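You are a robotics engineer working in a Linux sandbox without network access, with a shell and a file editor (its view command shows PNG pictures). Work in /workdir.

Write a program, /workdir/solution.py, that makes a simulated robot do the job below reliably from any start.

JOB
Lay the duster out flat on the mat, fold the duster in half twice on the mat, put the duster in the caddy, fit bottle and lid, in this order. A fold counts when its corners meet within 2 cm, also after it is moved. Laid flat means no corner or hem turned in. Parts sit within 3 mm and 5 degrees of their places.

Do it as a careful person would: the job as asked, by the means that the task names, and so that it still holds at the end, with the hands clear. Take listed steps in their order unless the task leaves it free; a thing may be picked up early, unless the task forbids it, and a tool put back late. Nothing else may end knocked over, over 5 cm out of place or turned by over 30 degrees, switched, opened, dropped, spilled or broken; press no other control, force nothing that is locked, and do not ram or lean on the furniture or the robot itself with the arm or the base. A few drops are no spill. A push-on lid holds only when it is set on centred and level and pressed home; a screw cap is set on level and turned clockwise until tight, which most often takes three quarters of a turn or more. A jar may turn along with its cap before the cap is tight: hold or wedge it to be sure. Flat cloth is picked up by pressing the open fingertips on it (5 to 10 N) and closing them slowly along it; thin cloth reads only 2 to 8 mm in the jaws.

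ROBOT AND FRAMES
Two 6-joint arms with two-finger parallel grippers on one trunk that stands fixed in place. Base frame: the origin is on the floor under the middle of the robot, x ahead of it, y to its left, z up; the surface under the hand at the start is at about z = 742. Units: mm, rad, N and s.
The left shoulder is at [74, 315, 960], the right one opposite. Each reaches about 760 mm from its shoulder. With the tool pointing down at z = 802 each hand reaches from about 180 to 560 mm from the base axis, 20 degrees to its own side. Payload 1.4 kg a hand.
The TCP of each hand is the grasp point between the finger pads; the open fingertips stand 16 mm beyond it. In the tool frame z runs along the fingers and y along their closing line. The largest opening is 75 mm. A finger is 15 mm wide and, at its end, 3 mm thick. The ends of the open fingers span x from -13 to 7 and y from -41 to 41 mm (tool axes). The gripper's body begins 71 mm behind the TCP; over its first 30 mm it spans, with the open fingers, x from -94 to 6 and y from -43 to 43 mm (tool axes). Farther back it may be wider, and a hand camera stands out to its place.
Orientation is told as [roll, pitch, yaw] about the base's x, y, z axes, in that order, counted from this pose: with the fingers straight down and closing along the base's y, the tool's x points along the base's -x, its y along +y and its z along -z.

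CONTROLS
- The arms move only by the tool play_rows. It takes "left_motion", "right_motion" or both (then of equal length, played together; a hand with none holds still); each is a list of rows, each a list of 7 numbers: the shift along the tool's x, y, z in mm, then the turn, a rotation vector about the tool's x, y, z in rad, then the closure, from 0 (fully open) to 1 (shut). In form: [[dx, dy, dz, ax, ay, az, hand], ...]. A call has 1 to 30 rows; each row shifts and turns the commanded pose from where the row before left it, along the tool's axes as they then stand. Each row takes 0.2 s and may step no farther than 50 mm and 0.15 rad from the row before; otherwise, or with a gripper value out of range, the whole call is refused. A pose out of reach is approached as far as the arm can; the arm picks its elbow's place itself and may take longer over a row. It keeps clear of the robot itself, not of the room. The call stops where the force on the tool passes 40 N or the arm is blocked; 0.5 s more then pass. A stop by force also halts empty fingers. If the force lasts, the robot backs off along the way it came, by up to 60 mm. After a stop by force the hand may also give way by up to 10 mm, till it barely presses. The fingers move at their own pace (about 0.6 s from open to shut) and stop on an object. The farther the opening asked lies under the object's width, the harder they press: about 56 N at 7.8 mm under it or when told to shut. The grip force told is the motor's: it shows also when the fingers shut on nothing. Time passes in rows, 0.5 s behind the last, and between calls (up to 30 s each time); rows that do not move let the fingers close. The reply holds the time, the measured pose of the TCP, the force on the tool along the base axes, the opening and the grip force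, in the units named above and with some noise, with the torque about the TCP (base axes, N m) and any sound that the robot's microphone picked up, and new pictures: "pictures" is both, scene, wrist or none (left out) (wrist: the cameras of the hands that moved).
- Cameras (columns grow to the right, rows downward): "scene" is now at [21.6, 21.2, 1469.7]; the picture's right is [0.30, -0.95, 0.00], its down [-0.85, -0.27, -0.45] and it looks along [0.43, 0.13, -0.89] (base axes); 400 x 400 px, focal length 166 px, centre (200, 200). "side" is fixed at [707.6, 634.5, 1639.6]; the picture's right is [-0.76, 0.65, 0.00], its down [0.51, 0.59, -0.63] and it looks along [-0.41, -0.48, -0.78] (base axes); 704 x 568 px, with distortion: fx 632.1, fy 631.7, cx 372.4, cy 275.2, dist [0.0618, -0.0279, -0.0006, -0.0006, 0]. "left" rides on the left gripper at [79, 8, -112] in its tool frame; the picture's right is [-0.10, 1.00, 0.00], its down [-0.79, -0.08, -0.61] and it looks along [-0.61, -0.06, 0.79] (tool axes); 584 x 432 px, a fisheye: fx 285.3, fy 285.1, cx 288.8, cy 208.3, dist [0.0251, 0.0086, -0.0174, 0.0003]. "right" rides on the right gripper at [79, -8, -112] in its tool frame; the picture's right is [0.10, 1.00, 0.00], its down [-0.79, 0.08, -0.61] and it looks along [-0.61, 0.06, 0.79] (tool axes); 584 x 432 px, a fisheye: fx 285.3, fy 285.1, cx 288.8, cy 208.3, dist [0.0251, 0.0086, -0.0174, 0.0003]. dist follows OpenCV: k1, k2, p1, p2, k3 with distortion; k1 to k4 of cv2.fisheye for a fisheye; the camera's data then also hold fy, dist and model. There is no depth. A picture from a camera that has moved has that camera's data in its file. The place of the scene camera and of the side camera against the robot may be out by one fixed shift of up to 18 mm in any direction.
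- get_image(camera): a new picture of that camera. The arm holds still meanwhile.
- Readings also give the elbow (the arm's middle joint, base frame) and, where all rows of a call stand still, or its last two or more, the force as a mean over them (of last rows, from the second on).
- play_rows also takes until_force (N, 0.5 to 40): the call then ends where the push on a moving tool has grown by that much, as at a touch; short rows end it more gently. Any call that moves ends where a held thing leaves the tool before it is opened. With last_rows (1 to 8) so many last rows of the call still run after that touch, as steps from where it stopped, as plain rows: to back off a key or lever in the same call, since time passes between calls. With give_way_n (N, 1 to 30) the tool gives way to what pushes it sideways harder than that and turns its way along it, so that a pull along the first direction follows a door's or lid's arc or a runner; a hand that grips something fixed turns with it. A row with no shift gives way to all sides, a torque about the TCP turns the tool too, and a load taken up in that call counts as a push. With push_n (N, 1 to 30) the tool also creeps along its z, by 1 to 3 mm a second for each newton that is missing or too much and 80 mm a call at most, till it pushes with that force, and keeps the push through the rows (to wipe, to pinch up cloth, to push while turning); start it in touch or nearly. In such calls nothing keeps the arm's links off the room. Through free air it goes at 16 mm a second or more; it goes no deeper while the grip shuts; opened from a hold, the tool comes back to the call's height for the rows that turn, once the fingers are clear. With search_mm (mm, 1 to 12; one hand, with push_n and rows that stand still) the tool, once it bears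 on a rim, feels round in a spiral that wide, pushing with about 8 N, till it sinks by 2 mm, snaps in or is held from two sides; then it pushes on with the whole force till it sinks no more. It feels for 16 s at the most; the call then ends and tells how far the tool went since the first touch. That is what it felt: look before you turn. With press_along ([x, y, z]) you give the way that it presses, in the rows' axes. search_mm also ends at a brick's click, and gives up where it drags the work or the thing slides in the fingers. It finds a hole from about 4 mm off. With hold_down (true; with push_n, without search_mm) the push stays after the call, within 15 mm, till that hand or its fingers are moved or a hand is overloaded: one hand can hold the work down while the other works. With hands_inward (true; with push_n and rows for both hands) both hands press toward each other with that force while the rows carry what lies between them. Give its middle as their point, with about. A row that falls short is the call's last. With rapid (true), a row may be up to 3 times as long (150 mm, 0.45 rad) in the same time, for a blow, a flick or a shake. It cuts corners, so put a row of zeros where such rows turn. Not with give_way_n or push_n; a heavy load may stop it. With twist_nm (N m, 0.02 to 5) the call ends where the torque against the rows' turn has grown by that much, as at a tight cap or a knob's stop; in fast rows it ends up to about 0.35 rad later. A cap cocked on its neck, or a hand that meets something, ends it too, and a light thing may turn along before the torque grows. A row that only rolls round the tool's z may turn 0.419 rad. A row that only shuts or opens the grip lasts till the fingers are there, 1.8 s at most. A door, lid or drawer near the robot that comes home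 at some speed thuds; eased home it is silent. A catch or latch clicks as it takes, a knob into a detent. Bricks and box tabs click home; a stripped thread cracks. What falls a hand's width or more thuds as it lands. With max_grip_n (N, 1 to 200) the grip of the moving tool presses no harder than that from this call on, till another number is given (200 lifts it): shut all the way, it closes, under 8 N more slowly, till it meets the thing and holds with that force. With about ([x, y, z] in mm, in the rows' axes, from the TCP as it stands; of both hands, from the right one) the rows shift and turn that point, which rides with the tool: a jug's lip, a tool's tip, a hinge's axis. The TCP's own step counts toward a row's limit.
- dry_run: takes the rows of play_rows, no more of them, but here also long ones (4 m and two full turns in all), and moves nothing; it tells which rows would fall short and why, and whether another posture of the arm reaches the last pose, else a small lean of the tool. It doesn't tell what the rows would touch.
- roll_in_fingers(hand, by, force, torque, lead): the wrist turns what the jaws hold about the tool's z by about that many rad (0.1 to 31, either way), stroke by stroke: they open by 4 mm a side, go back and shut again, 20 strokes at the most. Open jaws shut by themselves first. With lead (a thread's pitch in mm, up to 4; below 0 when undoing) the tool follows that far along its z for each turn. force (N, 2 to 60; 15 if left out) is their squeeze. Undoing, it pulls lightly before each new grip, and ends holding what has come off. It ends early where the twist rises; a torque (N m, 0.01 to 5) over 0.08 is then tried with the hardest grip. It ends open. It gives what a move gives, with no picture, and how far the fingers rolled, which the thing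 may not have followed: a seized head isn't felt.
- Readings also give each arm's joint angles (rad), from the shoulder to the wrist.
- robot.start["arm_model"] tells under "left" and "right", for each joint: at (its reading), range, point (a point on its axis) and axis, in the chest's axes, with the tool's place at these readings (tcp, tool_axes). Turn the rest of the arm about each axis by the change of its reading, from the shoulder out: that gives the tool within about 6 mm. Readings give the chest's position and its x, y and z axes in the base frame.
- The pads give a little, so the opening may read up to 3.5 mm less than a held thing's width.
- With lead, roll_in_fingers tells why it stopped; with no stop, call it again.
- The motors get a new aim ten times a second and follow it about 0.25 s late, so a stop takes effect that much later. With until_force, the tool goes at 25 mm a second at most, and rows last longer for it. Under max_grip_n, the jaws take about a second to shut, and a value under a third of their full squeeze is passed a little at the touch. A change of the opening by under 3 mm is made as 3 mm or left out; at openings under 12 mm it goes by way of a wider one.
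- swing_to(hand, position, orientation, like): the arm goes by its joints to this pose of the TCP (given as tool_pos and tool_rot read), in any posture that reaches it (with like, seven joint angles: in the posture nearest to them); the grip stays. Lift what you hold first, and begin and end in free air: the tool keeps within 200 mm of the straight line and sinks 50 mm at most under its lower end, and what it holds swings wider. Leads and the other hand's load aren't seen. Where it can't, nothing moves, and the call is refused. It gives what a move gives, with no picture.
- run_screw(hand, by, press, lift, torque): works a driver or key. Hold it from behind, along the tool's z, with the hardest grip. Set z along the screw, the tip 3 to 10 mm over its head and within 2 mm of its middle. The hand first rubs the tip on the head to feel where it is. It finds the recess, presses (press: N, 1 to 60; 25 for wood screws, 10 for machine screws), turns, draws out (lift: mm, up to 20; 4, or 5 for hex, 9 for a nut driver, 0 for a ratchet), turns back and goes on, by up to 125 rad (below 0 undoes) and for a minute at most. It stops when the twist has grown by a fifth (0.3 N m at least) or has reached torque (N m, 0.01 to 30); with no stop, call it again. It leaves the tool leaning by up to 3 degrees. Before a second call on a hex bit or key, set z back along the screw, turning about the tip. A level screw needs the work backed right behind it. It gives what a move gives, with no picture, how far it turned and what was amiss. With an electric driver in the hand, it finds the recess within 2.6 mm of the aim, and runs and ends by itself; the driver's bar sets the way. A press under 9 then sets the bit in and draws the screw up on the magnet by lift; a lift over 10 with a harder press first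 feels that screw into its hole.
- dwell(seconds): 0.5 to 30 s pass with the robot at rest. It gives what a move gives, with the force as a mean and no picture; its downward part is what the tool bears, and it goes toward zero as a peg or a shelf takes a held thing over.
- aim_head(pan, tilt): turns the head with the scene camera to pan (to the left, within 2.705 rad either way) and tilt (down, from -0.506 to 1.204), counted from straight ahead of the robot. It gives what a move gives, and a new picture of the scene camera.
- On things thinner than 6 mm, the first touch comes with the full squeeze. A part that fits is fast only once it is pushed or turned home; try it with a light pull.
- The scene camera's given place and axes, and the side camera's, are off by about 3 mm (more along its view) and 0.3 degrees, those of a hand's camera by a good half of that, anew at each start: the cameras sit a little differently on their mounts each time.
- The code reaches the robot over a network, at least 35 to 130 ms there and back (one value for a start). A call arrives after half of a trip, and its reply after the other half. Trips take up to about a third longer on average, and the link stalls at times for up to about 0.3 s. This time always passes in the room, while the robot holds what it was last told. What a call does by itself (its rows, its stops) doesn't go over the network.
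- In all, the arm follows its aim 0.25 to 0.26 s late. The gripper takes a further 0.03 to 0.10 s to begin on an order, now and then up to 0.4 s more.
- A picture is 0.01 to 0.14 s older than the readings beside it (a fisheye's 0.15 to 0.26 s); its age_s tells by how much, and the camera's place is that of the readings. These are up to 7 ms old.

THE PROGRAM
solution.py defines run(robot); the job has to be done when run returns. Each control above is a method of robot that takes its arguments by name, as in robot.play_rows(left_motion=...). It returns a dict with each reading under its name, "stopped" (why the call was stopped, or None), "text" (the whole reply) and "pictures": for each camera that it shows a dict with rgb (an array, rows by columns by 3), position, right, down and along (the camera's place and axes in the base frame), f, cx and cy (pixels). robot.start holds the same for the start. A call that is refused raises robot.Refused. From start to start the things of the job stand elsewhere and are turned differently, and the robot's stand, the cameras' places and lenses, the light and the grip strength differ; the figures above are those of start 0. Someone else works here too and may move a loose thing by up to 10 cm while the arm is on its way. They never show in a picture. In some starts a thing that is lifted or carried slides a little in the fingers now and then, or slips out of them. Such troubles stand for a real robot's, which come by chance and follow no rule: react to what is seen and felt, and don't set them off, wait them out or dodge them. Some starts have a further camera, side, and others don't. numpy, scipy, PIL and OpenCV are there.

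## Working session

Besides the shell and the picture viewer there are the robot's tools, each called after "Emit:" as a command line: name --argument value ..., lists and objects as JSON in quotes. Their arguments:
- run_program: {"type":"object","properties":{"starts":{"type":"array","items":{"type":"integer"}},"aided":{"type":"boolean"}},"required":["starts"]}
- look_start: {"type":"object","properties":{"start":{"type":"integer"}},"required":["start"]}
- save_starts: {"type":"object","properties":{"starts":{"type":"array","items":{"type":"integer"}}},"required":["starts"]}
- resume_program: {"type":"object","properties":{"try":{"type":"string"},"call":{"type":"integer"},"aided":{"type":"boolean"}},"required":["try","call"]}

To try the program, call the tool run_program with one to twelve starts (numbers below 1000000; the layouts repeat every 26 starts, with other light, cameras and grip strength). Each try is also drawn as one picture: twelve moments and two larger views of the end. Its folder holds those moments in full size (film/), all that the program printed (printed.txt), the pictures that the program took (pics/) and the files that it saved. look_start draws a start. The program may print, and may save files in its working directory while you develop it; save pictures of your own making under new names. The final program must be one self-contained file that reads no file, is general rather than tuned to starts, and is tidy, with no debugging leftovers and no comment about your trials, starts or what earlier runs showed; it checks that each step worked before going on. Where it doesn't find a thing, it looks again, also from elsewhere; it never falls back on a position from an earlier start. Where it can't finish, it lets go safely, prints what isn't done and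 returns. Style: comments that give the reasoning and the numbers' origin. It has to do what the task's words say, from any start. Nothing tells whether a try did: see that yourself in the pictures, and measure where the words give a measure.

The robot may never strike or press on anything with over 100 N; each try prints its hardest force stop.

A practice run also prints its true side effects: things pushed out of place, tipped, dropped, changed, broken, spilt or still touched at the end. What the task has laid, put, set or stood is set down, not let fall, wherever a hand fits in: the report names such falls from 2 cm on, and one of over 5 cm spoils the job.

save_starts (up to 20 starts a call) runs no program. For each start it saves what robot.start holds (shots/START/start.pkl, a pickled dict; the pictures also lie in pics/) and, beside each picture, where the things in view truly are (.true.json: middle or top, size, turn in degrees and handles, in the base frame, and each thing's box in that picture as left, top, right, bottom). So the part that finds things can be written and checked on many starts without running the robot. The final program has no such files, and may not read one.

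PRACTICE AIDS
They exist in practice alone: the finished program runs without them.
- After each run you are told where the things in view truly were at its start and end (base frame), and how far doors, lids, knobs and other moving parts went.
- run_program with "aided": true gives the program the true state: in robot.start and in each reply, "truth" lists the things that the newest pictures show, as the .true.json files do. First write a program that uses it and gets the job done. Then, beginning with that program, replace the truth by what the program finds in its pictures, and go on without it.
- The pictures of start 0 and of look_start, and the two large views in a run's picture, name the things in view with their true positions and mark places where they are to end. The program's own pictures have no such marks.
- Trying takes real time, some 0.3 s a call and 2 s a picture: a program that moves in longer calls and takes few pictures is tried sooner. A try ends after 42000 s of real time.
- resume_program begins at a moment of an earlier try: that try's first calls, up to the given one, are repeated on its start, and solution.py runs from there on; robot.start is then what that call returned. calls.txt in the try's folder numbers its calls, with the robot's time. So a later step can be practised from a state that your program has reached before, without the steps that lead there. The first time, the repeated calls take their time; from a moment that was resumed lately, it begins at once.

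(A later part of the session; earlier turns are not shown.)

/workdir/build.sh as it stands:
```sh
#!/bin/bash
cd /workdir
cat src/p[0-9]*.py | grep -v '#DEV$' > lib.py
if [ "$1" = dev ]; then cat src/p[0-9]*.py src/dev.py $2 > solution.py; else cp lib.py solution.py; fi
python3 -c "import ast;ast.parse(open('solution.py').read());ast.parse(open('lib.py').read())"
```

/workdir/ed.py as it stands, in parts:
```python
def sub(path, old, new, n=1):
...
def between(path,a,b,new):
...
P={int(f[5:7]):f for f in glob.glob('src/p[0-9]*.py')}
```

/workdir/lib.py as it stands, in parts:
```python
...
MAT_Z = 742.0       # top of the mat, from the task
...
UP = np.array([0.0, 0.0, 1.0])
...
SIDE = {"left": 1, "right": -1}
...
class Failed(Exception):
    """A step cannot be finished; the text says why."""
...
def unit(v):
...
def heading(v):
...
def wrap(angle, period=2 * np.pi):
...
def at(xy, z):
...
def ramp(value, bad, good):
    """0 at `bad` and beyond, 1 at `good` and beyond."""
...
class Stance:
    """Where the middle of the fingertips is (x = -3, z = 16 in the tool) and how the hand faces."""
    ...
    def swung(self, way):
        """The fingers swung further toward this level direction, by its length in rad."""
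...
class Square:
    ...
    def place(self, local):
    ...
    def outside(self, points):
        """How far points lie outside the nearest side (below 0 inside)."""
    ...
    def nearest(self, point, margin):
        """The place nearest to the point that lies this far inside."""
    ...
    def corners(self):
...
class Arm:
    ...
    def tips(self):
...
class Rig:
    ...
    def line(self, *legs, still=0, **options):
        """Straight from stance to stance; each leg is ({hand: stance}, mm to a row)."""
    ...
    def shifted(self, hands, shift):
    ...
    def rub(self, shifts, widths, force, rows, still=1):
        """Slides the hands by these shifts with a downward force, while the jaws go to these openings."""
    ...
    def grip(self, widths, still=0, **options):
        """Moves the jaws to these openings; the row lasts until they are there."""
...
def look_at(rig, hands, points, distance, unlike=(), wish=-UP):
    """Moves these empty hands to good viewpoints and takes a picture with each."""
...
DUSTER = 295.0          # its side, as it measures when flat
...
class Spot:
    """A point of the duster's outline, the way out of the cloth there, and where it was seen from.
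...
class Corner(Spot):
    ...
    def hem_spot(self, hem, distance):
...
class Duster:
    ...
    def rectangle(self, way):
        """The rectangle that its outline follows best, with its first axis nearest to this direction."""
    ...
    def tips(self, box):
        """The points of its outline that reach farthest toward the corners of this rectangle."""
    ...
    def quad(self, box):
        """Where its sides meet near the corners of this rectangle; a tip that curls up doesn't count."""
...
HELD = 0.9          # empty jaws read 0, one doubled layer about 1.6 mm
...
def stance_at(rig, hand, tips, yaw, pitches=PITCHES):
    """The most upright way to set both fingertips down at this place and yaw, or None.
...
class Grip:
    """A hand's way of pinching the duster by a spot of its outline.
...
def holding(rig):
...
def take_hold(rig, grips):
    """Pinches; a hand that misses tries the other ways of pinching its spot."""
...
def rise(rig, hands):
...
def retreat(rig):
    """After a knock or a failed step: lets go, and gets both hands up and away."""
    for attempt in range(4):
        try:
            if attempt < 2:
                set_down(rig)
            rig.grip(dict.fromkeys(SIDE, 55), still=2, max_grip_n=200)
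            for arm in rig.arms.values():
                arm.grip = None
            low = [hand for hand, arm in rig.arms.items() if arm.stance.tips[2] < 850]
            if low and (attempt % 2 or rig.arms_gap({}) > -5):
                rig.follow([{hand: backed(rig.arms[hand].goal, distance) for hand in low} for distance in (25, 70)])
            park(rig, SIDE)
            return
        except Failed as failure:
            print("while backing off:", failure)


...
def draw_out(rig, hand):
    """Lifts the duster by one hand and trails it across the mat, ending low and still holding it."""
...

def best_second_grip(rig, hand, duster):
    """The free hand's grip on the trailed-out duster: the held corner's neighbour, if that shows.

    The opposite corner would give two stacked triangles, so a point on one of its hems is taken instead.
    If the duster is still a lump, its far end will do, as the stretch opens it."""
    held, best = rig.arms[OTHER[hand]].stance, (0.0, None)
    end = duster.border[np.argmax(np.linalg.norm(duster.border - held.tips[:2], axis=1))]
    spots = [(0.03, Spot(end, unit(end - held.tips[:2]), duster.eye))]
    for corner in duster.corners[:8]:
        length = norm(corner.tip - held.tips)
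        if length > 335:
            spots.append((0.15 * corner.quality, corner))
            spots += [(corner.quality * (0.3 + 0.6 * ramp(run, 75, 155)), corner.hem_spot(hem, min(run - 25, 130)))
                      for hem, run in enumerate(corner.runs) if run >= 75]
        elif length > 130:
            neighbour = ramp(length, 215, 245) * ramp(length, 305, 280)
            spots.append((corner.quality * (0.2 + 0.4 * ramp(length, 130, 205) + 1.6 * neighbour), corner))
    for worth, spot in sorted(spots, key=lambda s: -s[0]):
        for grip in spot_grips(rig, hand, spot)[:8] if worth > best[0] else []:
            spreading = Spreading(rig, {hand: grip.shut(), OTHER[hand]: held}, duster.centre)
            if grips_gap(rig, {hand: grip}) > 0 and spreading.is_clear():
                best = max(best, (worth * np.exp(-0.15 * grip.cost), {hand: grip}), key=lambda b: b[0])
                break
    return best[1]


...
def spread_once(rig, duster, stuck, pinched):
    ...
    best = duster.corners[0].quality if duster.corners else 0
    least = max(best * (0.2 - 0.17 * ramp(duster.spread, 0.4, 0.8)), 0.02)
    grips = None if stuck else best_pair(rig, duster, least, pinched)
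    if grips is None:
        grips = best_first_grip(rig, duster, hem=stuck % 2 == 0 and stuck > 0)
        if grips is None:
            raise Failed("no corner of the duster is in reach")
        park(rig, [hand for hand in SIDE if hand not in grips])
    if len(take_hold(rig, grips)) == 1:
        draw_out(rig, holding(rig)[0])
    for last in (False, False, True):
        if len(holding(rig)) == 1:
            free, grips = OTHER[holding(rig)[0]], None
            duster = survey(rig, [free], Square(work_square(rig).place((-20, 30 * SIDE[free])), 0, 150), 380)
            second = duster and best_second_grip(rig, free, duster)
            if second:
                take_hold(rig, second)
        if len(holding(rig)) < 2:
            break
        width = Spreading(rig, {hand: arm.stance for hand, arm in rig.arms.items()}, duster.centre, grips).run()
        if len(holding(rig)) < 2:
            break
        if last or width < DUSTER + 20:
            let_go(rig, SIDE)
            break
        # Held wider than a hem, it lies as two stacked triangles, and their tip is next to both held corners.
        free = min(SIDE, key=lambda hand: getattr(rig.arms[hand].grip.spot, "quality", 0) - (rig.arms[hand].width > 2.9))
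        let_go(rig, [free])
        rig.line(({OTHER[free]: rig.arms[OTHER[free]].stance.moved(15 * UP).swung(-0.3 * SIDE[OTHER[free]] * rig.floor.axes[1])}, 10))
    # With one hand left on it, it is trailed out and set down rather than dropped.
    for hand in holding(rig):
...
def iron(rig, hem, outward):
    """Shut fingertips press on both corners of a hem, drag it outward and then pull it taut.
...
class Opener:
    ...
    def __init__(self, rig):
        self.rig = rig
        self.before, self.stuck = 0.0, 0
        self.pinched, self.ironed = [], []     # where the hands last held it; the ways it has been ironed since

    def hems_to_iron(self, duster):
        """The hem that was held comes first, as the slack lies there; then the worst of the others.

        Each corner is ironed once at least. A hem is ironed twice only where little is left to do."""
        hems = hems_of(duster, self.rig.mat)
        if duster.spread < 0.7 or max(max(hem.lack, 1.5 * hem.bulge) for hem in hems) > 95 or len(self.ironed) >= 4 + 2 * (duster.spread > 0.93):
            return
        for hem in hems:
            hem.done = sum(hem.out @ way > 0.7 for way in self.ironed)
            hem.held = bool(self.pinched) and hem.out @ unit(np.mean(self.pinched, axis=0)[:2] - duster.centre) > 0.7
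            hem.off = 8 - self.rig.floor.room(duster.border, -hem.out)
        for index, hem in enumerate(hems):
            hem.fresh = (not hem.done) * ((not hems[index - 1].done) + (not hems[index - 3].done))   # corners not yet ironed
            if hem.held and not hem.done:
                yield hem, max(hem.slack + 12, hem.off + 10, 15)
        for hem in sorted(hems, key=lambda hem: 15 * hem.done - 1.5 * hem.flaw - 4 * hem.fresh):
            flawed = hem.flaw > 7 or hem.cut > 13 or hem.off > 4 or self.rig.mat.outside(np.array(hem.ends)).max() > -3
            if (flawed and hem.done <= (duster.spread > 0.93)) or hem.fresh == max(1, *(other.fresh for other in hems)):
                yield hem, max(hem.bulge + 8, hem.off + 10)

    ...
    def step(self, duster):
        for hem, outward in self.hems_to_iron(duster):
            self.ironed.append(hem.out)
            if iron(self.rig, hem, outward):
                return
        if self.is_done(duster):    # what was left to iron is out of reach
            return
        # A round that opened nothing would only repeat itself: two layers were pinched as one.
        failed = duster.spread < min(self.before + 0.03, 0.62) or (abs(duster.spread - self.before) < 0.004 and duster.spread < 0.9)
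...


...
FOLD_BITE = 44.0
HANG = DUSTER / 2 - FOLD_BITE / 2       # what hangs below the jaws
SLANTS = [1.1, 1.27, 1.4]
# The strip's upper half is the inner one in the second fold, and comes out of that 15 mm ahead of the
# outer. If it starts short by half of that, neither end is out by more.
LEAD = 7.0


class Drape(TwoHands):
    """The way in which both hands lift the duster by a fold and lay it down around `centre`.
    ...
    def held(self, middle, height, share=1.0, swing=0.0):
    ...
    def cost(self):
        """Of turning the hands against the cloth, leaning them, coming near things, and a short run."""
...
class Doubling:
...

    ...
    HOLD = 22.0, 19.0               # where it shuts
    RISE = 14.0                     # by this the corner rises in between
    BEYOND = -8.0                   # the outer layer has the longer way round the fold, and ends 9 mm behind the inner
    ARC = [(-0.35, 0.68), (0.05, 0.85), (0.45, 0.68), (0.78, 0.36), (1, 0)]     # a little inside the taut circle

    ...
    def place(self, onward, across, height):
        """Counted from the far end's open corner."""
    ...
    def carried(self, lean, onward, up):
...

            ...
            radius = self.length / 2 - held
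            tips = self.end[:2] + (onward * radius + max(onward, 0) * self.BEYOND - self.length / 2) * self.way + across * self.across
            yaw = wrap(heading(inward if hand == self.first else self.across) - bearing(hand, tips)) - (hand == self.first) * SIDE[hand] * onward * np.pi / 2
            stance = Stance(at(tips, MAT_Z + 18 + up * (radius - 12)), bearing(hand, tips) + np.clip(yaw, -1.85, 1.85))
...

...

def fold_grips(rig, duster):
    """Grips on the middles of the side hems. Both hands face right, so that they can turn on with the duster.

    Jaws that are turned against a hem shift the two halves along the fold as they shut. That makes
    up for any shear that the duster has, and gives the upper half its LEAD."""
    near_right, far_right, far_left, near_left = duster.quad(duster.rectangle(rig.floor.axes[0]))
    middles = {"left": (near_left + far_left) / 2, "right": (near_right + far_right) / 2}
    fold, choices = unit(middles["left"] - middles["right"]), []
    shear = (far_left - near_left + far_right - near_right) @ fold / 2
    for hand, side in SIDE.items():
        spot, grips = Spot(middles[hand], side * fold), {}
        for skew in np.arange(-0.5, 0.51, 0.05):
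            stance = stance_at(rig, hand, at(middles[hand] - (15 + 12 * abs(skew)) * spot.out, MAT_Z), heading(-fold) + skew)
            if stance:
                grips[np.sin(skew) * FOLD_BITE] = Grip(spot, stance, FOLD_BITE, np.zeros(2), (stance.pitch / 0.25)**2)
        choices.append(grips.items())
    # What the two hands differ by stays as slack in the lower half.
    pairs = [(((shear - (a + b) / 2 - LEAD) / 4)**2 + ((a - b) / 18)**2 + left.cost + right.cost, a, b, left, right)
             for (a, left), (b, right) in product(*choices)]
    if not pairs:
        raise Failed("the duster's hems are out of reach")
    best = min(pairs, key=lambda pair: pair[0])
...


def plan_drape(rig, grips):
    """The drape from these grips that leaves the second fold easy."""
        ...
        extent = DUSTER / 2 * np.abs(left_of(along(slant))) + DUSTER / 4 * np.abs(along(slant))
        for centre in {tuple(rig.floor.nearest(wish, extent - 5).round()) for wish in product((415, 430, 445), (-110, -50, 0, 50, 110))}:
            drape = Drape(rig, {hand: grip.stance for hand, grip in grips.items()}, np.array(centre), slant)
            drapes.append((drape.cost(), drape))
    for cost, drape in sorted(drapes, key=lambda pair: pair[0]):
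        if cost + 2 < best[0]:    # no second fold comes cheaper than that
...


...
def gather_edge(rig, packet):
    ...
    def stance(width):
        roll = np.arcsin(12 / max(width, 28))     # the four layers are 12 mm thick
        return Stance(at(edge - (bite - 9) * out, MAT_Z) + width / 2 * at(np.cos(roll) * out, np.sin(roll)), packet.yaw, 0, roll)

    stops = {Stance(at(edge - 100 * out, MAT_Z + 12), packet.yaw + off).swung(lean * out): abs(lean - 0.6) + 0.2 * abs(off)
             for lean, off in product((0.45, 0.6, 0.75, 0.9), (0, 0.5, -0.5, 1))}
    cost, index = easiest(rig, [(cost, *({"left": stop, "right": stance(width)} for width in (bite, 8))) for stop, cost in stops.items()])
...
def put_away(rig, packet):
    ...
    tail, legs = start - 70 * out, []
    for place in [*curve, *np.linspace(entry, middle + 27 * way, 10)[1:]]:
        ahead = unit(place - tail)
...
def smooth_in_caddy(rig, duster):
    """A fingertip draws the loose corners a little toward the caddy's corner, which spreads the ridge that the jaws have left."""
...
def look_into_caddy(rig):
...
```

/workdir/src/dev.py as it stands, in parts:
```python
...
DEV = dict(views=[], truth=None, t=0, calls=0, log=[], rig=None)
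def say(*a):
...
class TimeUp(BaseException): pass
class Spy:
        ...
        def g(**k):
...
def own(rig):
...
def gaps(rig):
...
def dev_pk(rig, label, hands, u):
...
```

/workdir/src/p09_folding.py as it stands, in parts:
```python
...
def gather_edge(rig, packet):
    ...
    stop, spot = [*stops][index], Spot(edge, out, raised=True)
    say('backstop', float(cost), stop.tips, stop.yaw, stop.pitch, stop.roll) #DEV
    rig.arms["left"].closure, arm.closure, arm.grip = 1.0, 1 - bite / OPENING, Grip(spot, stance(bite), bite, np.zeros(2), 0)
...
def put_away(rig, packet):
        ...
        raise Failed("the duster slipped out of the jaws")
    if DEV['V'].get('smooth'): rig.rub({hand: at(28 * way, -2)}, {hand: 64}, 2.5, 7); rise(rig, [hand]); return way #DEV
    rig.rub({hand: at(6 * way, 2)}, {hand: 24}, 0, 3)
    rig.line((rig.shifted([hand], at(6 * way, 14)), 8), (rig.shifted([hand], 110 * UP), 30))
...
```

```bash
cd /workdir && cat ed.py && cat > pp.py <<'EOF'
from ed import *
# ---- fold 1
between(P[9], 'def fold_grips(rig, duster):', 'def plan_drape(rig, grips):', '''def fold_grips(rig, duster):
    """Grips on the middles of the side hems. Both hands face right, so that they can turn on with the duster.

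    Jaws that are turned against a hem splay the two halves, and the lower one then tucks under. So the hands rather lean."""
    near_right, far_right, far_left, near_left = duster.quad(duster.rectangle(rig.floor.axes[0]))
    middles = {"left": (near_left + far_left) / 2, "right": (near_right + far_right) / 2}
    fold, grips = unit(middles["left"] - middles["right"]), {}
    for hand, side in SIDE.items():
        spot, choices = Spot(middles[hand], side * fold), []
        for skew in np.arange(-0.5, 0.51, 0.05):
            stance = stance_at(rig, hand, at(middles[hand] - (15 + 12 * abs(skew)) * spot.out, MAT_Z), heading(-fold) + skew)
            if stance:
                choices.append(Grip(spot, stance, FOLD_BITE, np.zeros(2), (skew / 0.1)**2 + (stance.pitch / 0.35)**2))
        if not choices:
            raise Failed("the duster's hems are out of reach")
        grips[hand] = min(choices, key=lambda grip: grip.cost)
    say('SKEW shear', float((far_left - near_left + far_right - near_right) @ fold / 2), 'skews', *[wrap(g.stance.yaw - heading(-fold)) for g in grips.values()], 'pitch', *[g.stance.pitch for g in grips.values()]) #DEV
    return grips


''')
sub(P[9], '''# The strip's upper half is the inner one in the second fold, and comes out of that 15 mm ahead of the
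# outer. If it starts short by half of that, neither end is out by more.
LEAD = 7.0
''', '')
sub(P[9], '''        return [(self.held(self.middle + share * (self.start - self.middle), HANG + 30, share), 24) for share in (0.33, 0.67, 1)] + \\
            [(self.held(self.start + 70 * self.way, HANG - 20), 20), (self.held(self.end - 35 * self.way, 26, 1, 0.3), 20),
             (self.held(self.end, 13, 1, 0.3), 12)]
''', '''        """The hems are swept along the mat while little weight lies on them, so that no corner stays under."""
        sweep = ((22, HANG - 12), (max(self.run - 140, 45), HANG - 28))
        return ([(self.held(self.middle + share * (self.start - self.middle), HANG + 30, share), 24) for share in (0.33, 0.67, 1)]
                + [(self.held(self.start + onward * self.way, height), 20) for onward, height in sweep]
                + [(self.held(self.end - 35 * self.way, 26, 1, 0.3), 20), (self.held(self.end, 13, 1, 0.3), 12)])
''')
sub(P[9], '''        for centre in {tuple(rig.floor.nearest(wish, extent - 5).round()) for wish in product((415, 430, 445), (-110, -50, 0, 50, 110))}:
            drape = Drape(rig, {hand: grip.stance for hand, grip in grips.items()}, np.array(centre), slant)
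            drapes.append((drape.cost(), drape))
''', '''        wishes = product((415, 430, 445), (-110, -50, 0, 50, 110), (-5, 10))
        for centre in {tuple(rig.floor.nearest(wish, extent + margin).round()) for *wish, margin in wishes}:
            drape = Drape(rig, {hand: grip.stance for hand, grip in grips.items()}, np.array(centre), slant)
            drapes.append((drape.cost() + max(rig.floor.outside(drape.strip.corners()).max() + 10, 0) / 15, drape))
''')
sub(P[9], "BEYOND = -8.0                   # the outer", "BEYOND = -10.0                  # the outer")
# ---- gather
sub(P[9], "roll = np.arcsin(12 / max(width, 28))     # the four layers are 12 mm thick", "roll = np.arcsin(DEV['V'].get('stack', 9) / max(width, 24))     # the four layers are 9 mm thick under the finger")
sub(P[9], '''    stops = {Stance(at(edge - 100 * out, MAT_Z + 12), packet.yaw + off).swung(lean * out): abs(lean - 0.6) + 0.2 * abs(off)
             for lean, off in product((0.45, 0.6, 0.75, 0.9), (0, 0.5, -0.5, 1))}''',
'''    # The left one is so near that the lower layers, shoved under the standing finger, find no room to buckle.
    stops = {Stance(at(edge - reach * out, MAT_Z + 12), packet.yaw + off).swung(lean * out): abs(lean - 0.75) + 0.2 * abs(off) + reach / 12
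             for reach, lean, off in product((84, 92, 100), (0.6, 0.75, 0.9, 1.05), (0, 0.5, -0.5, 1))}''')
sub(P[9], "say('backstop', float(cost), stop.tips,", "say('backstop', float(cost), float((edge - stop.tips[:2]) @ out), stop.tips,")
sub(P[9], "np.linspace(entry, middle + 27 * way, 10)[1:]]", "np.linspace(entry, middle + 45 * way, 12)[1:]]")
sub(P[9], '''    if DEV['V'].get('smooth'): rig.rub({hand: at(28 * way, -2)}, {hand: 64}, 2.5, 7); rise(rig, [hand]); return way #DEV
''', '''    # The bottom layer has been dragged behind; it now stays put while the others are pushed back over it.
    rig.line((rig.shifted([hand], at(-15 * way, 0)), 5), still=1)
    dev_pk(rig, 'back1', [], way) #DEV
    rig.line((rig.shifted([hand], at(-12 * way, 0)), 5), still=1)
    dev_pk(rig, 'back2', [], way) #DEV
''')
# ---- opening
sub(P[8], '''def best_second_grip(rig, hand, duster):
    """The free hand's grip on the trailed-out duster: the held corner's neighbour, if that shows.

    The opposite corner would give two stacked triangles, so a point on one of its hems is taken instead.
    If the duster is still a lump, its far end will do, as the stretch opens it."""''',
'''def best_second_grip(rig, hand, duster, trailed):
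    """The free hand's grip on the duster that the other holds: the held corner's neighbour, if that shows.

    Once it has been `trailed` out, the opposite corner is at its far end. That gives two stacked triangles,
    and so brings out the neighbours. If the duster is still a lump, its far end will do, as the stretch opens it."""''')
sub(P[8], "spots = [(0.03, Spot(end,", "spots = [(0.1 if trailed else 0.03, Spot(end,")
sub(P[8], '''            spots.append((0.15 * corner.quality, corner))
            spots += [(corner.quality * (0.3 + 0.6 * ramp(run, 75, 155)), corner.hem_spot(hem, min(run - 25, 130)))
                      for hem, run in enumerate(corner.runs) if run >= 75]
''', '''            spots.append((0.3 + corner.quality if trailed else 0.1 * corner.quality, corner))
''')
sub(P[8], '''    if len(take_hold(rig, grips)) == 1:
        draw_out(rig, holding(rig)[0])
''', '''    trailed = len(take_hold(rig, grips)) == 1
    if trailed:
        draw_out(rig, holding(rig)[0])
''')
sub(P[8], "second = duster and best_second_grip(rig, free, duster)\n", "second, trailed = duster and best_second_grip(rig, free, duster, trailed), False\n")
sub(P[8], "if last or width < DUSTER + 20:", "if last or width < DUSTER - 8:")
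sub(P[8], "        if duster.spread < 0.7 or max(max(hem.lack, 1.5 * hem.bulge) for hem in hems) > 95 or len(self.ironed) >= 4 + 2 * (duster.spread > 0.93):\n            return\n",
 '''        if duster.spread < 0.8 or max(max(hem.lack, 1.5 * hem.bulge) for hem in hems) > 95 or len(self.ironed) >= 4 + 2 * (duster.spread > 0.93):
            return
        if self.ironed and duster.spread < min(self.ironed_from + 0.015, 0.91):    # what is left are turned-in parts, which only lifting frees
            return
''')
sub(P[8], '''            self.ironed.append(hem.out)
            if iron(self.rig, hem, outward):
                return
''', '''            self.ironed.append(hem.out)
            self.ironed_from = 0.0
            if iron(self.rig, hem, outward):
                self.ironed_from = duster.spread
                return
''')
sub(P[8], "        self.before, self.stuck = 0.0, 0\n", "        self.before, self.ironed_from, self.stuck = 0.0, 0.0, 0   # its spread before the last lift and the last ironing\n")
sub(P[7], '''            rig.grip(dict.fromkeys(SIDE, 55), still=2, max_grip_n=200)
''', '''            # Empty jaws stay as they are: near the robot's body they may have no room to open.
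            gripping = [hand for hand, arm in rig.arms.items() if arm.width > HELD or arm.grip]
            if gripping:
                rig.grip(dict.fromkeys(gripping, 55), still=2, max_grip_n=200)
''')
EOF
python3 pp.py && grep -n "def nearest" -A6 src/p0*.py && grep -n "class Square" -A50 src/p02*.py src/p01*.py | grep -n "def outside" -A8
```

```text
def sub(path, old, new, n=1):
    s=open(path).read(); assert s.count(old)>=1,(path,old); assert n==0 or s.count(old)==n,(path,old,s.count(old)); open(path,'w').write(s.replace(old,new))
def between(path,a,b,new):
    s=open(path).read(); i=s.index(a); j=s.index(b,i) if b else len(s); open(path,'w').write(s[:i]+new+s[j:])
import glob
P={int(f[5:7]):f for f in glob.glob('src/p[0-9]*.py')}
src/p02_camera.py:148:    def nearest(self, point, margin):
src/p02_camera.py-149-        """The place nearest to the point that lies this far inside."""
src/p02_camera.py-150-        play = np.maximum(self.half - margin, 0)
src/p02_camera.py-151-        return self.place(np.clip(self.local(point), -play, play))
src/p02_camera.py-152-
src/p02_camera.py-153-    def room(self, points, way):
src/p02_camera.py-154-        """How far the foremost of these points is from the side that lies in this direction."""
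14:src/p02_camera.py-141-    def outside(self, points):
15-src/p02_camera.py-142-        """How far points lie outside the nearest side (below 0 inside)."""
16-src/p02_camera.py-143-        return (np.abs(self.local(points)) - self.half).max(-1)
17-src/p02_camera.py-144-
18-src/p02_camera.py-145-    def distance(self, points):
19-src/p02_camera.py-146-        return np.linalg.norm(np.maximum(np.abs(self.local(points)) - self.half, 0), axis=-1)
20-src/p02_camera.py-147-
21-src/p02_camera.py-148-    def nearest(self, point, margin):
22-src/p02_camera.py-149-        """The place nearest to the point that lies this far inside."""
```

```bash
cd /workdir && cat > pp.py <<'EOF'
from ed import *
sub(P[9], "roll = np.arcsin(DEV['V'].get('stack', 9) / max(width, 24))     # the four layers are 9 mm thick under the finger", "roll = np.arcsin(STACK / max(width, 24))")
sub(P[9], "SLANTS = [1.1, 1.27, 1.4]\n", "SLANTS = [1.1, 1.27, 1.4]\nSTACK = 9.0                             # how thick the four layers are under a light finger\n")
sub(P[9], '''            tips = self.end[:2] + (onward * radius + max(onward, 0) * self.BEYOND - self.length / 2) * self.way + across * self.across
''', '''            tips = self.end[:2] + np.dot((onward * radius - self.length / 2, across) + max(onward, 0) * self.BEYOND, (self.way, self.across))
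''')
sub(P[9], "BEYOND = -10.0                  # the outer layer has the longer way round the fold, and ends 9 mm behind the inner",
 "# The outer layer has the longer way round the fold, and ends behind the inner; and the grip draws both off the open edge.\n    BEYOND = np.array([-10.0, -3.0])")
EOF
python3 pp.py && cat > e24.py <<'EOF'
_run, _in, _fold0 = run, lies_in_caddy, folded
def close_looks(rig, hand, corner, out, label, n=1):
    for wish, distance in ((-UP, 200), (unit(at(-out, -0.5)), 170))[:n]:
        pts = np.array([corner + at(d, 0) for d in ((0, 0), (30, 0), (-30, 0), (0, 30), (0, -30))]) - at(15 * out, 0)
        try: look_at(rig, [hand], pts, distance, wish=wish); say('CLOSE', label, len(DEV['views']) - 1)
        except Knocked: raise
        except Failed as f: say('no close look', f)
def lies_in_caddy(rig, way):
    look_into_caddy(rig); dev_pk(rig, 'free', [], way)
    close_looks(rig, 'right', own(rig).mean(0), unit(rig.caddy.axes[1] - rig.caddy.axes[0]), 'caddy')
    view, duster = look_into_caddy(rig)
    smooth_in_caddy(rig, duster)
    view, duster = look_into_caddy(rig)
    dev_pk(rig, 'after', [], way)
    say('VERDICT seen', _fold0(duster, way, 2) is not None, 'true', gaps(rig).max(), DEV['V'])
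    close_looks(rig, 'right', own(rig).mean(0), unit(rig.caddy.axes[1] - rig.caddy.axes[0]), 'caddy')
    if DEV['t'] > 470: raise TimeUp()
    return False
def folded(duster, way, folds):
    rig = DEV['rig']; box = _fold0(duster, way, folds); rough = duster.rectangle(way)
    if rig.mat.outside(duster.centre) > 0 or folds == 1: return box
    if gaps(rig).max() < 60: close_looks(rig, 'left', at(rough.place(rough.half * (-1, 1)), 748), unit(rough.axes[1] - rough.axes[0]), 'packet', 2)
    if box is None and gaps(rig).max() < 30: say('ACCEPTED by truth'); return rough
    if gaps(rig).max() > 45: say('REJECTED by truth', box is not None); return None
    return box
def run(robot):
    DEV['limit'] = 680; DEV['V'] = dict(stack=STACK)
    try: _run(Spy(robot))
    except TimeUp: say('TIME UP')
EOF
./build.sh dev e24.py && timeout 500 python3 mock.py 3 2>&1 | tail -15 | cut -c1-250
```

```text
laid [425.02866197 -57.3684022 ] [-0.1697781  -0.98548232] [-0.51851309 -0.85506969]
while handling the duster: the first fold is not neat
laid [502.57432425 -17.26292595] [ 0.99999248 -0.00387767] [ 0.99972856 -0.02329841]
3 ended 682.8000000000006
```

```bash
cd /workdir && cat mres2.py; cat x2.py; ls runs/052_start92/*.pkl; timeout 300 python3 mres2.py 2 /workdir/runs/050_start80/state_1_172.pkl 442 48 4.63 73 2>&1 | tail -8 | cut -c1-250
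```

```text
"""mock resume: python3 mres.py START statefile x y yaw"""
import sys,os,numpy as np,mock
from mock import *
n=int(sys.argv[1]); d='/tmp/mock_res'; os.system(f'rm -rf {d}; mkdir {d}'); m=Mock(n); os.chdir(d)
G={'__name__':'sol'}; exec(compile(open('/workdir/solution.py').read(),'/workdir/solution.py','exec'),G)
rig=G['load_state'](sys.argv[2],None); m.mat=Square(rig.mat.centre,rig.mat.yaw,210)
for h,a in rig.arms.items(): m.pose[h]=a.sent
m.k=5; b=Square([float(x) for x in sys.argv[3:5]],float(sys.argv[5]),(int(sys.argv[6]) if len(sys.argv)>6 else 72,73)); m.poly=b.corners(); m.own=np.c_[m.poly[[3,3,3,3]],[744]*4]; m.T['duster']['own_corners']=m.own.tolist(); m.start.update(m.reply(pictures=m.start['pictures']))
L=G['load_state']
def load(p,r):
    rig=L(p,r)
    for a in rig.arms.values(): a.calibration=G['Calibration'](a.hand); a.calibration.mean[:]=0; a.calibration.cov*=1e-6
    return rig
G['load_state']=load; G['find_caddy']=lambda *a:G['Square'](m.T['caddyT']['top'],0,96.3)
G['run'](m); os.system(r"grep -v 'view\|  tips' dev.txt | cut -c1-220")
def resumed(robot, path, span):
    rig = load_state(path, robot); rig.take(robot.start); DEV['rig'] = rig; DEV['t'] = robot.start['t']; DEV['limit'] = DEV['t']+span
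    DEV['side'] = not os.getcwd().startswith('/tmp/mock'); return rig
def run(robot):
    robot = Spy(robot); DEV['V'] = dict(smooth=1)
    try:
        rig = resumed(robot, '/workdir/runs/047_start70/state_2_153.pkl', 130)
        DEV['resume'] = Square((370.5, -26.3), -0.40, (75.5, 74.7)); DEV['once'] = 1
        stow_duster(rig)
    except TimeUp: say('TIME UP')
    except Failed as f: say('FAILED', f)
runs/052_start92/state_0_151.pkl
runs/052_start92/state_1_172.pkl
runs/052_start92/state_2_208.pkl
while getting ready: the lid was not found
while getting ready: the lid was not found
Stopped: the lid was not found. Not done: find the things; lay the duster flat, fold it twice and put it in the caddy; fit the bottle; fit the lid.
```

```bash
cd /workdir && ./build.sh dev x3.py && timeout 250 python3 mres2.py 2 /workdir/runs/050_start80/state_1_172.pkl 442 48 4.63 73 2>&1 | tail -6 | cut -c1-200; ./build.sh dev x2.py && timeout 250 python3 mres2.py 18 /workdir/runs/047_start70/state_2_153.pkl 370.5 -26.3 -0.40 73 2>&1 | tail -14 | cut -c1-200; grep -h "SKEW\|plan\|drape" /tmp/mock*/dev.txt | cut -c1-200 | head
```

```text
[16 24s] AT slid moving [0, 1] [[80, 3, 2], [80, 3, 2]] static [[80, 3, 2], [80, 3, 2]] A [[94, 48, 127]] B [[38, 12, 27]] w 4.60 14.00 F  [14.6 33.2]
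[17 24s] AT shut moving [0, 1] [[80, 3, 2], [80, 3, 2]] static [[80, 3, 2], [80, 3, 2]] A [[94, 48, 127]] B [[38, 12, 27]] w 4.60 4.60 F 
[19 29s] AT top moving [0, 1] [[200, 16, 91], [200, 16, 91]] static [[200, 16, 91], [200, 16, 91]] A [[159, 126, 127]] B [[155, 15, 110]] w 4.60 4.60 F ([0.0, 0.0, 0.0], [0.0, 0.0, 0.0]) 0 [[298, 0, 0
[23 36s] AT laid moving [0, 1] [[313, 8, -10], [313, 8, -10]] static [[313, 8, -10], [313, 8, -10]] A [[278, 130, 11]] B [[260, 7, 12]] w 4.60 4.60 F ([0.0, 0.0, 0.0], [0.0, 0.0, 0.0])
[27 41s] AT after moving [0, 1] [[80, 3, 2], [80, 3, 2]] static [[80, 3, 2], [80, 3, 2]] A [[294, 120, 119]] B [[275, 16, 116]] w 26.00 26.00 F 
[27 41s] GAPS [0. 0. 0. 0. 0. 0.]
[6 13s] PK before (along,left,z) [[0, 0, 0], [0, 0, 0], [0, 0, 0]] at [-117.5  417.2  744. ] max 0.00 open 0.23 top 806.00 tips [458.5 -61.8 935.9] w 0.00
[6 13s] backstop 7.14 84.00 [375.  -15.5 754. ] 0.10 -0.36 -0.66
[15 24s] PK shut (along,left,z) [[0, 0, 0], [0, 0, 0], [0, 0, 0]] at [-117.5  417.2  744. ] max 0.00 open 0.23 top 806.00 tips [370.4 -31.8 735.6] w 4.60
[19 31s] PK held (along,left,z) [[0, 0, 0], [0, 0, 0], [0, 0, 0]] at [-117.5  417.2  744. ] max 0.00 open 0.23 top 806.00 tips [352.5 -59.9 762.4] w 4.60
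[20 37s] PK entry (along,left,z) [[0, 0, 0], [0, 0, 0], [0, 0, 0]] at [-117.5  417.2  744. ] max 0.00 open 0.23 top 806.00 tips [ 448.5 -242.1  815. ] w 4.60
[22 42s] PK inside (along,left,z) [[0, 0, 0], [0, 0, 0], [0, 0, 0]] at [-117.5  417.2  744. ] max 0.00 open 0.23 top 806.00 tips [ 446.8 -394.   753.6] w 4.60
[23 44s] PK back1 (along,left,z) [[0, 0, 0], [0, 0, 0], [0, 0, 0]] at [-117.5  417.2  744. ] max 0.00 open 0.23 top 806.00 tips [ 448.4 -374.5  760.5] w 4.60
[24 45s] PK back2 (along,left,z) [[0, 0, 0], [0, 0, 0], [0, 0, 0]] at [-117.5  417.2  744. ] max 0.00 open 0.23 top 806.00 tips [ 448.4 -362.5  760.5] w 4.60
[28 51s] PK free (along,left,z) [[0, 0, 0], [0, 0, 0], [0, 0, 0]] at [-117.5  417.2  744. ] max 0.00 open 0.23 top 806.00 tips [ 545.8 -364.7  967.8] w 0.00
[28 51s] SMOOTH [-69.4  69.2] [-69.4  82.3]
[34 61s] slid right lacking [ -7.9 -10.3] z 749.50 F [0. 0. 0.]
[37 65s] in caddy -26.42
[37 65s] PK after (along,left,z) [[0, 0, 0], [0, 0, 0], [0, 0, 0]] at [-117.5  417.2  744. ] max 0.00 open 0.23 top 806.00 tips [ 467.4 -351.   978.3] w 0.00
[37 65s] FOLD size [140.  140.1] at [ 440. -345.] yaw -1.57 stray -0.69 0.90 spread 0.23 gaps [0. 0. 0. 0. 0. 0.] top 806.00 open 0.23
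[102 193s] SKEW shear 0.06 shifts -15.09 4.39 lead 5.40 pitch -0.00 -0.00
[102 193s] plan 3.59 [('left', array([424.23731828, 182.59727381, 742.        ]), -1.92, -0.0), ('right', array([424.00078878, -74.50684614, 742.        ]), -1.47, -0.0)]
[112 209s] drape [430.  50.] twist 1.40 way [-17.1 -98.5] run 240 width 257.10 cost 1.37
[114 212s] view 24 draped_scene   [[572, -92, 744], [572, 202, 744], [278, 202, 744], [278, -92, 744]] 0.20
[136 242s] SKEW shear -0.18 skews 0.00 0.00 pitch -0.00 -0.00
[136 242s] plan 4.84 [('left', array([423.29178494, 126.54718059, 742.        ]), -1.57, -0.0), ('right', array([ 423.53031965, -135.78440539,  742.        ]), -1.57, -0.0)]
[145 254s] drape [430.  -0.] twist 1.40 way [-17.  -98.6] run 200 width 263.33 cost 1.81
[147 257s] view 30 draped_scene   [[572, -152, 744], [572, 142, 744], [278, 142, 744], [278, -152, 744]] 0.21
[103 193s] SKEW shear -0.42 shifts -10.89 -2.20 lead 6.13 pitch -0.00 -0.10
[103 193s] plan 4.03 [('left', array([428.50674916, 128.60139829, 742.        ]), -1.82, -0.0), ('right', array([ 428.81074682, -126.84934534,  742.5990005 ]), -1.62, -0.1)]
```

```bash
cd /workdir && ./build.sh dev e24.py && cp -r src old/src_053
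```

```text
(no output)
```

Emit:
run_program --starts '[98,99,100,101,102,103,104,105,106,107,108,109]' --aided true

```text
start 98: the program ran to its end; ended at 680 s after 317 calls; force stops 0; side effects: lc duster is still touched; picture: runs/053_start98/film.png
truly, at the start (base frame, mm): duster middle [479.0, 58.0, 764.0], its own corners [[471.0, 53.0, 743.0], [506.0, -30.0, 746.0], [464.0, 77.0, 759.0], [508.0, 153.0, 743.0]], 23% lying open; mat top [430.0, 100.0, 742.0], turned -90.0 degrees; caddy top [390.0, -245.0, 744.0], turned -90.0 degrees; polish bottle middle [505.0, 457.0, 792.0], turned -162.0 degrees; caddy lid middle [334.0, 409.0, 760.0], turned 177.0 degrees; caddy middle [414.0, -245.0, 767.0], turned -90.0 degrees
truly, at the end (base frame, mm): duster middle [394.0, 56.0, 773.0], its own corners [[301.0, 150.0, 743.0], [312.0, 152.0, 744.0], [439.0, 132.0, 865.0], [497.0, 28.0, 775.0]], 30% lying open; mat top [430.0, 100.0, 742.0], turned -90.0 degrees; caddy top [386.0, -261.0, 744.0], turned -85.0 degrees; polish bottle middle [505.0, 457.0, 792.0], turned -162.0 degrees; caddy lid middle [334.0, 409.0, 760.0], turned 177.0 degrees; caddy middle [410.0, -259.0, 767.0], turned -85.0 degrees; leaflet middle [777.0, 43.0, 873.0], turned -92.0 degrees

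start 99: the program ran to its end; ended at 681 s after 329 calls; force stops 0; side effects: none; picture: runs/053_start99/film.png
truly, at the start (base frame, mm): duster middle [474.0, 124.0, 765.0], its own corners [[465.0, 121.0, 743.0], [479.0, 39.0, 743.0], [483.0, 162.0, 760.0], [529.0, 197.0, 743.0]], 22% lying open; mat top [430.0, 150.0, 742.0], turned -90.0 degrees; caddy top [390.0, -195.0, 744.0], turned -90.0 degrees; polish bottle middle [611.0, 562.0, 792.0], turned 89.0 degrees; caddy lid middle [383.0, 462.0, 760.0], turned -89.0 degrees; caddy middle [414.0, -195.0, 767.0], turned -90.0 degrees
truly, at the end (base frame, mm): duster middle [437.0, 180.0, 744.0], its own corners [[276.0, 51.0, 746.0], [565.0, 16.0, 743.0], [602.0, 311.0, 743.0], [310.0, 342.0, 747.0]], 100% lying open; mat top [430.0, 150.0, 742.0], turned -90.0 degrees; caddy top [390.0, -195.0, 744.0], turned -90.0 degrees; polish bottle middle [611.0, 562.0, 792.0], turned 89.0 degrees; caddy lid middle [383.0, 462.0, 760.0], turned -89.0 degrees; caddy middle [414.0, -195.0, 767.0], turned -90.0 degrees
while handling the duster: the hands got no hold on the duster's hems

start 100: the program ran to its end; ended at 682 s after 314 calls; force stops 0; side effects: none; picture: runs/053_start100/film.png
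truly, at the start (base frame, mm): duster middle [453.0, -52.0, 763.0], its own corners [[439.0, -59.0, 744.0], [476.0, -139.0, 743.0], [438.0, -12.0, 768.0], [487.0, 41.0, 743.0]], 20% lying open; mat top [430.0, -50.0, 742.0], turned -90.0 degrees; caddy top [390.0, -395.0, 744.0], turned -90.0 degrees; polish bottle middle [705.0, 241.0, 792.0], turned -111.0 degrees; caddy lid middle [374.0, 264.0, 760.0], turned -84.0 degrees; caddy middle [414.0, -395.0, 767.0], turned -90.0 degrees
truly, at the end (base frame, mm): duster middle [403.0, -31.0, 745.0], its own corners [[541.0, -175.0, 746.0], [527.0, 111.0, 763.0], [300.0, 112.0, 748.0], [288.0, -172.0, 743.0]], 80% lying open; mat top [430.0, -50.0, 742.0], turned -90.0 degrees; caddy top [390.0, -395.0, 744.0], turned -90.0 degrees; polish bottle middle [705.0, 241.0, 792.0], turned -111.0 degrees; caddy lid middle [374.0, 264.0, 760.0], turned -84.0 degrees; caddy middle [414.0, -395.0, 767.0], turned -90.0 degrees; leaflet middle [794.0, -100.0, 873.0], turned -87.0 degrees

start 101: the program ran to its end; ended at 682 s after 325 calls; force stops 0; side effects: none; picture: runs/053_start101/film.png
truly, at the start (base frame, mm): duster middle [452.0, 56.0, 765.0], its own corners [[450.0, 42.0, 743.0], [514.0, -10.0, 743.0], [431.0, 122.0, 765.0], [433.0, 160.0, 743.0]], 22% lying open; mat top [480.0, 50.0, 742.0], turned -90.0 degrees; caddy top [440.0, -295.0, 744.0], turned -90.0 degrees; polish bottle middle [590.0, 370.0, 792.0], turned -10.0 degrees; caddy lid middle [399.0, 454.0, 760.0], turned -177.0 degrees; caddy middle [464.0, -295.0, 767.0], turned -90.0 degrees
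truly, at the end (base frame, mm): duster middle [362.0, 16.0, 747.0], its own corners [[301.0, 97.0, 753.0], [316.0, 99.0, 747.0], [305.0, 98.0, 743.0], [309.0, 100.0, 743.0]], 26% lying open; mat top [480.0, 50.0, 742.0], turned -90.0 degrees; caddy top [440.0, -295.0, 744.0], turned -90.0 degrees; polish bottle middle [590.0, 370.0, 792.0], turned -10.0 degrees; caddy lid middle [399.0, 454.0, 760.0], turned -177.0 degrees; caddy middle [464.0, -295.0, 767.0], turned -90.0 degrees; leaflet middle [828.0, 37.0, 873.0], turned -84.0 degrees
while handling the duster: row 1 (row 1: the arm would meet the robot's body; short by 37.0 mm and 0.122 rad)
while backing off: row 1 (row 1: the arm would meet the robot's body; short by 31.0 mm and 0.017 rad)
while backing off: row 1 (row 1: the arm would meet the robot's body; short by 31.0 mm and 0.017 rad)
while backing off: row 1 (row 1: the arm would meet the robot's body; short by 28.0 mm and 0.017 rad)
while backing off: row 1 (row 1: the arm would meet the robot's body; short by 31.0 mm and 0.017 rad)

start 102: the program ran to its end; ended at 682 s after 314 calls; force stops 0; side effects: lc duster is still touched; picture: runs/053_start102/film.png
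truly, at the start (base frame, mm): duster middle [447.0, 56.0, 769.0], its own corners [[445.0, 64.0, 746.0], [468.0, -25.0, 743.0], [445.0, 114.0, 778.0], [463.0, 168.0, 743.0]], 19% lying open; mat top [480.0, 50.0, 742.0], turned -90.0 degrees; caddy top [440.0, -295.0, 744.0], turned -90.0 degrees; polish bottle middle [493.0, 309.0, 792.0], turned 132.0 degrees; caddy lid middle [482.0, 474.0, 760.0], turned 161.0 degrees; caddy middle [464.0, -295.0, 767.0], turned -90.0 degrees
truly, at the end (base frame, mm): duster middle [487.0, -19.0, 745.0], its own corners [[371.0, 151.0, 743.0], [645.0, 82.0, 760.0], [599.0, -137.0, 743.0], [312.0, -118.0, 751.0]], 92% lying open; mat top [480.0, 50.0, 742.0], turned -90.0 degrees; caddy top [440.0, -295.0, 744.0], turned -90.0 degrees; polish bottle middle [493.0, 309.0, 792.0], turned 132.0 degrees; caddy lid middle [482.0, 474.0, 760.0], turned 161.0 degrees; caddy middle [464.0, -295.0, 767.0], turned -90.0 degrees; leaflet middle [861.0, 45.0, 873.0], turned -90.0 degrees
while handling the duster: the first fold is not neat

start 103: the program ran to its end; ended at 581 s after 293 calls; force stops 0; side effects: none; picture: runs/053_start103/film.png
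truly, at the start (base frame, mm): duster middle [354.0, 34.0, 765.0], its own corners [[357.0, 35.0, 744.0], [401.0, -26.0, 743.0], [374.0, 81.0, 770.0], [386.0, 148.0, 744.0]], 22% lying open; mat top [380.0, 0.0, 742.0], turned -90.0 degrees; caddy top [340.0, -345.0, 744.0], turned -90.0 degrees; polish bottle middle [563.0, 372.0, 792.0], turned 135.0 degrees; caddy lid middle [355.0, 411.0, 760.0], turned -108.0 degrees; caddy middle [364.0, -345.0, 767.0], turned -90.0 degrees
truly, at the end (base frame, mm): duster middle [336.0, -333.0, 749.0], its own corners [[270.0, -261.0, 745.0], [275.0, -267.0, 759.0], [263.0, -266.0, 753.0], [278.0, -275.0, 751.0]], 26% lying open; mat top [380.0, 0.0, 742.0], turned -90.0 degrees; caddy top [340.0, -345.0, 744.0], turned -90.0 degrees; polish bottle middle [563.0, 372.0, 792.0], turned 135.0 degrees; caddy lid middle [355.0, 411.0, 760.0], turned -108.0 degrees; caddy middle [364.0, -345.0, 767.0], turned -90.0 degrees

start 104: the program ran to its end; ended at 584 s after 298 calls; force stops 0; side effects: none; picture: runs/053_start104/film.png
truly, at the start (base frame, mm): duster middle [467.0, 121.0, 766.0], its own corners [[461.0, 108.0, 743.0], [478.0, 26.0, 743.0], [466.0, 183.0, 780.0], [530.0, 202.0, 743.0]], 20% lying open; mat top [380.0, 100.0, 742.0], turned -90.0 degrees; caddy top [340.0, -245.0, 744.0], turned -90.0 degrees; polish bottle middle [534.0, 366.0, 792.0], turned 109.0 degrees; caddy lid middle [282.0, 457.0, 760.0], turned -96.0 degrees; caddy middle [364.0, -245.0, 767.0], turned -90.0 degrees
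truly, at the end (base frame, mm): duster middle [352.0, -235.0, 749.0], its own corners [[283.0, -162.0, 747.0], [284.0, -161.0, 745.0], [287.0, -158.0, 745.0], [301.0, -164.0, 759.0]], 25% lying open; mat top [380.0, 100.0, 742.0], turned -90.0 degrees; caddy top [340.0, -245.0, 744.0], turned -90.0 degrees; polish bottle middle [534.0, 366.0, 792.0], turned 109.0 degrees; caddy lid middle [282.0, 457.0, 760.0], turned -96.0 degrees; caddy middle [364.0, -245.0, 767.0], turned -90.0 degrees

start 105: the program ran to its end; ended at 630 s after 309 calls; force stops 0; side effects: none; picture: runs/053_start105/film.png
truly, at the start (base frame, mm): duster middle [525.0, 111.0, 762.0], its own corners [[526.0, 112.0, 743.0], [572.0, 33.0, 743.0], [507.0, 166.0, 758.0], [540.0, 235.0, 744.0]], 23% lying open; mat top [480.0, 100.0, 742.0], turned -90.0 degrees; caddy top [440.0, -245.0, 744.0], turned -90.0 degrees; polish bottle middle [554.0, 347.0, 792.0], turned 99.0 degrees; caddy lid middle [420.0, 531.0, 760.0], turned -156.0 degrees; caddy middle [464.0, -245.0, 767.0], turned -90.0 degrees
truly, at the end (base frame, mm): duster middle [439.0, -233.0, 752.0], its own corners [[357.0, -182.0, 746.0], [368.0, -167.0, 753.0], [370.0, -161.0, 745.0], [383.0, -187.0, 751.0]], 25% lying open; mat top [480.0, 100.0, 742.0], turned -90.0 degrees; caddy top [440.0, -245.0, 744.0], turned -90.0 degrees; polish bottle middle [554.0, 347.0, 792.0], turned 99.0 degrees; caddy lid middle [420.0, 531.0, 760.0], turned -156.0 degrees; caddy middle [464.0, -245.0, 767.0], turned -90.0 degrees

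start 106: the program ran to its end; ended at 652 s after 327 calls; force stops 1, the hardest at 40 N; side effects: none; picture: runs/053_start106/film.png
truly, at the start (base frame, mm): duster middle [542.0, 91.0, 765.0], its own corners [[535.0, 91.0, 743.0], [545.0, -10.0, 750.0], [521.0, 119.0, 774.0], [565.0, 200.0, 744.0]], 22% lying open; mat top [480.0, 100.0, 742.0], turned -90.0 degrees; caddy top [440.0, -245.0, 744.0], turned -90.0 degrees; polish bottle middle [553.0, 457.0, 792.0], turned -142.0 degrees; caddy lid middle [397.0, 516.0, 760.0], turned -178.0 degrees; caddy middle [464.0, -245.0, 767.0], turned -90.0 degrees
truly, at the end (base frame, mm): duster middle [437.0, -235.0, 750.0], its own corners [[370.0, -162.0, 755.0], [366.0, -169.0, 755.0], [362.0, -167.0, 745.0], [379.0, -165.0, 746.0]], 25% lying open; mat top [480.0, 100.0, 742.0], turned -90.0 degrees; caddy top [440.0, -245.0, 744.0], turned -90.0 degrees; polish bottle middle [553.0, 457.0, 792.0], turned -142.0 degrees; caddy lid middle [397.0, 516.0, 760.0], turned -178.0 degrees; caddy middle [464.0, -245.0, 767.0], turned -90.0 degrees
while handling the duster: stopped in row 8 (right hand): the force on the tool passed its limit at 40 N (the readings are from after the stop); the commanded pose is now the measured one
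while handling the duster: row 8 (row 8: the arm would meet the robot's body; short by 23.0 mm and 0.07 rad)

start 107: the program ran to its end; ended at 599 s after 292 calls; force stops 0; side effects: none; picture: runs/053_start107/film.png
truly, at the start (base frame, mm): duster middle [386.0, -31.0, 763.0], its own corners [[382.0, -41.0, 743.0], [383.0, -110.0, 750.0], [350.0, 10.0, 779.0], [417.0, 42.0, 743.0]], 21% lying open; mat top [380.0, -50.0, 742.0], turned -90.0 degrees; caddy top [340.0, -395.0, 744.0], turned -90.0 degrees; polish bottle middle [560.0, 243.0, 792.0], turned -115.0 degrees; caddy lid middle [325.0, 324.0, 760.0], turned -91.0 degrees; caddy middle [364.0, -395.0, 767.0], turned -90.0 degrees
truly, at the end (base frame, mm): duster middle [336.0, -386.0, 752.0], its own corners [[252.0, -339.0, 745.0], [264.0, -333.0, 746.0], [265.0, -311.0, 745.0], [265.0, -326.0, 753.0]], 25% lying open; mat top [380.0, -50.0, 742.0], turned -90.0 degrees; caddy top [340.0, -395.0, 744.0], turned -90.0 degrees; polish bottle middle [560.0, 243.0, 792.0], turned -115.0 degrees; caddy lid middle [325.0, 324.0, 760.0], turned -91.0 degrees; caddy middle [364.0, -395.0, 767.0], turned -90.0 degrees

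start 108: the program ran to its end; ended at 609 s after 308 calls; force stops 0; side effects: none; picture: runs/053_start108/film.png
truly, at the start (base frame, mm): duster middle [530.0, -29.0, 764.0], its own corners [[512.0, -37.0, 746.0], [493.0, -127.0, 743.0], [572.0, 23.0, 767.0], [587.0, 59.0, 743.0]], 25% lying open; mat top [430.0, 0.0, 742.0], turned -90.0 degrees; caddy top [390.0, -345.0, 744.0], turned -90.0 degrees; polish bottle middle [546.0, 307.0, 792.0], turned -159.0 degrees; caddy lid middle [359.0, 375.0, 760.0], turned -109.0 degrees; caddy middle [414.0, -345.0, 767.0], turned -90.0 degrees
truly, at the end (base frame, mm): duster middle [386.0, -327.0, 748.0], its own corners [[318.0, -258.0, 750.0], [311.0, -262.0, 748.0], [309.0, -262.0, 745.0], [313.0, -260.0, 745.0]], 25% lying open; mat top [430.0, 0.0, 742.0], turned -90.0 degrees; caddy top [390.0, -345.0, 744.0], turned -90.0 degrees; polish bottle middle [546.0, 307.0, 792.0], turned -159.0 degrees; caddy lid middle [359.0, 375.0, 760.0], turned -109.0 degrees; caddy middle [414.0, -345.0, 767.0], turned -90.0 degrees
while handling the duster: row 1 (row 1: the arm would meet the robot's body; short by 40.0 mm and 0.122 rad)

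start 109: the program ran to its end; ended at 479 s after 249 calls; force stops 0; side effects: none; picture: runs/053_start109/film.png
truly, at the start (base frame, mm): duster middle [405.0, 96.0, 761.0], its own corners [[407.0, 100.0, 743.0], [412.0, 8.0, 743.0], [405.0, 139.0, 763.0], [465.0, 178.0, 744.0]], 21% lying open; mat top [380.0, 150.0, 742.0], turned -90.0 degrees; caddy top [340.0, -195.0, 744.0], turned -90.0 degrees; polish bottle middle [290.0, 602.0, 792.0], turned 86.0 degrees; caddy lid middle [307.0, 418.0, 761.0], turned 178.0 degrees; caddy middle [364.0, -195.0, 767.0], turned -90.0 degrees
truly, at the end (base frame, mm): duster middle [347.0, -188.0, 752.0], its own corners [[277.0, -123.0, 751.0], [298.0, -113.0, 747.0], [280.0, -121.0, 745.0], [281.0, -119.0, 747.0]], 23% lying open; mat top [380.0, 150.0, 742.0], turned -90.0 degrees; caddy top [340.0, -195.0, 744.0], turned -90.0 degrees; polish bottle middle [290.0, 602.0, 792.0], turned 86.0 degrees; caddy lid middle [307.0, 418.0, 761.0], turned 178.0 degrees; caddy middle [364.0, -195.0, 767.0], turned -90.0 degrees
```

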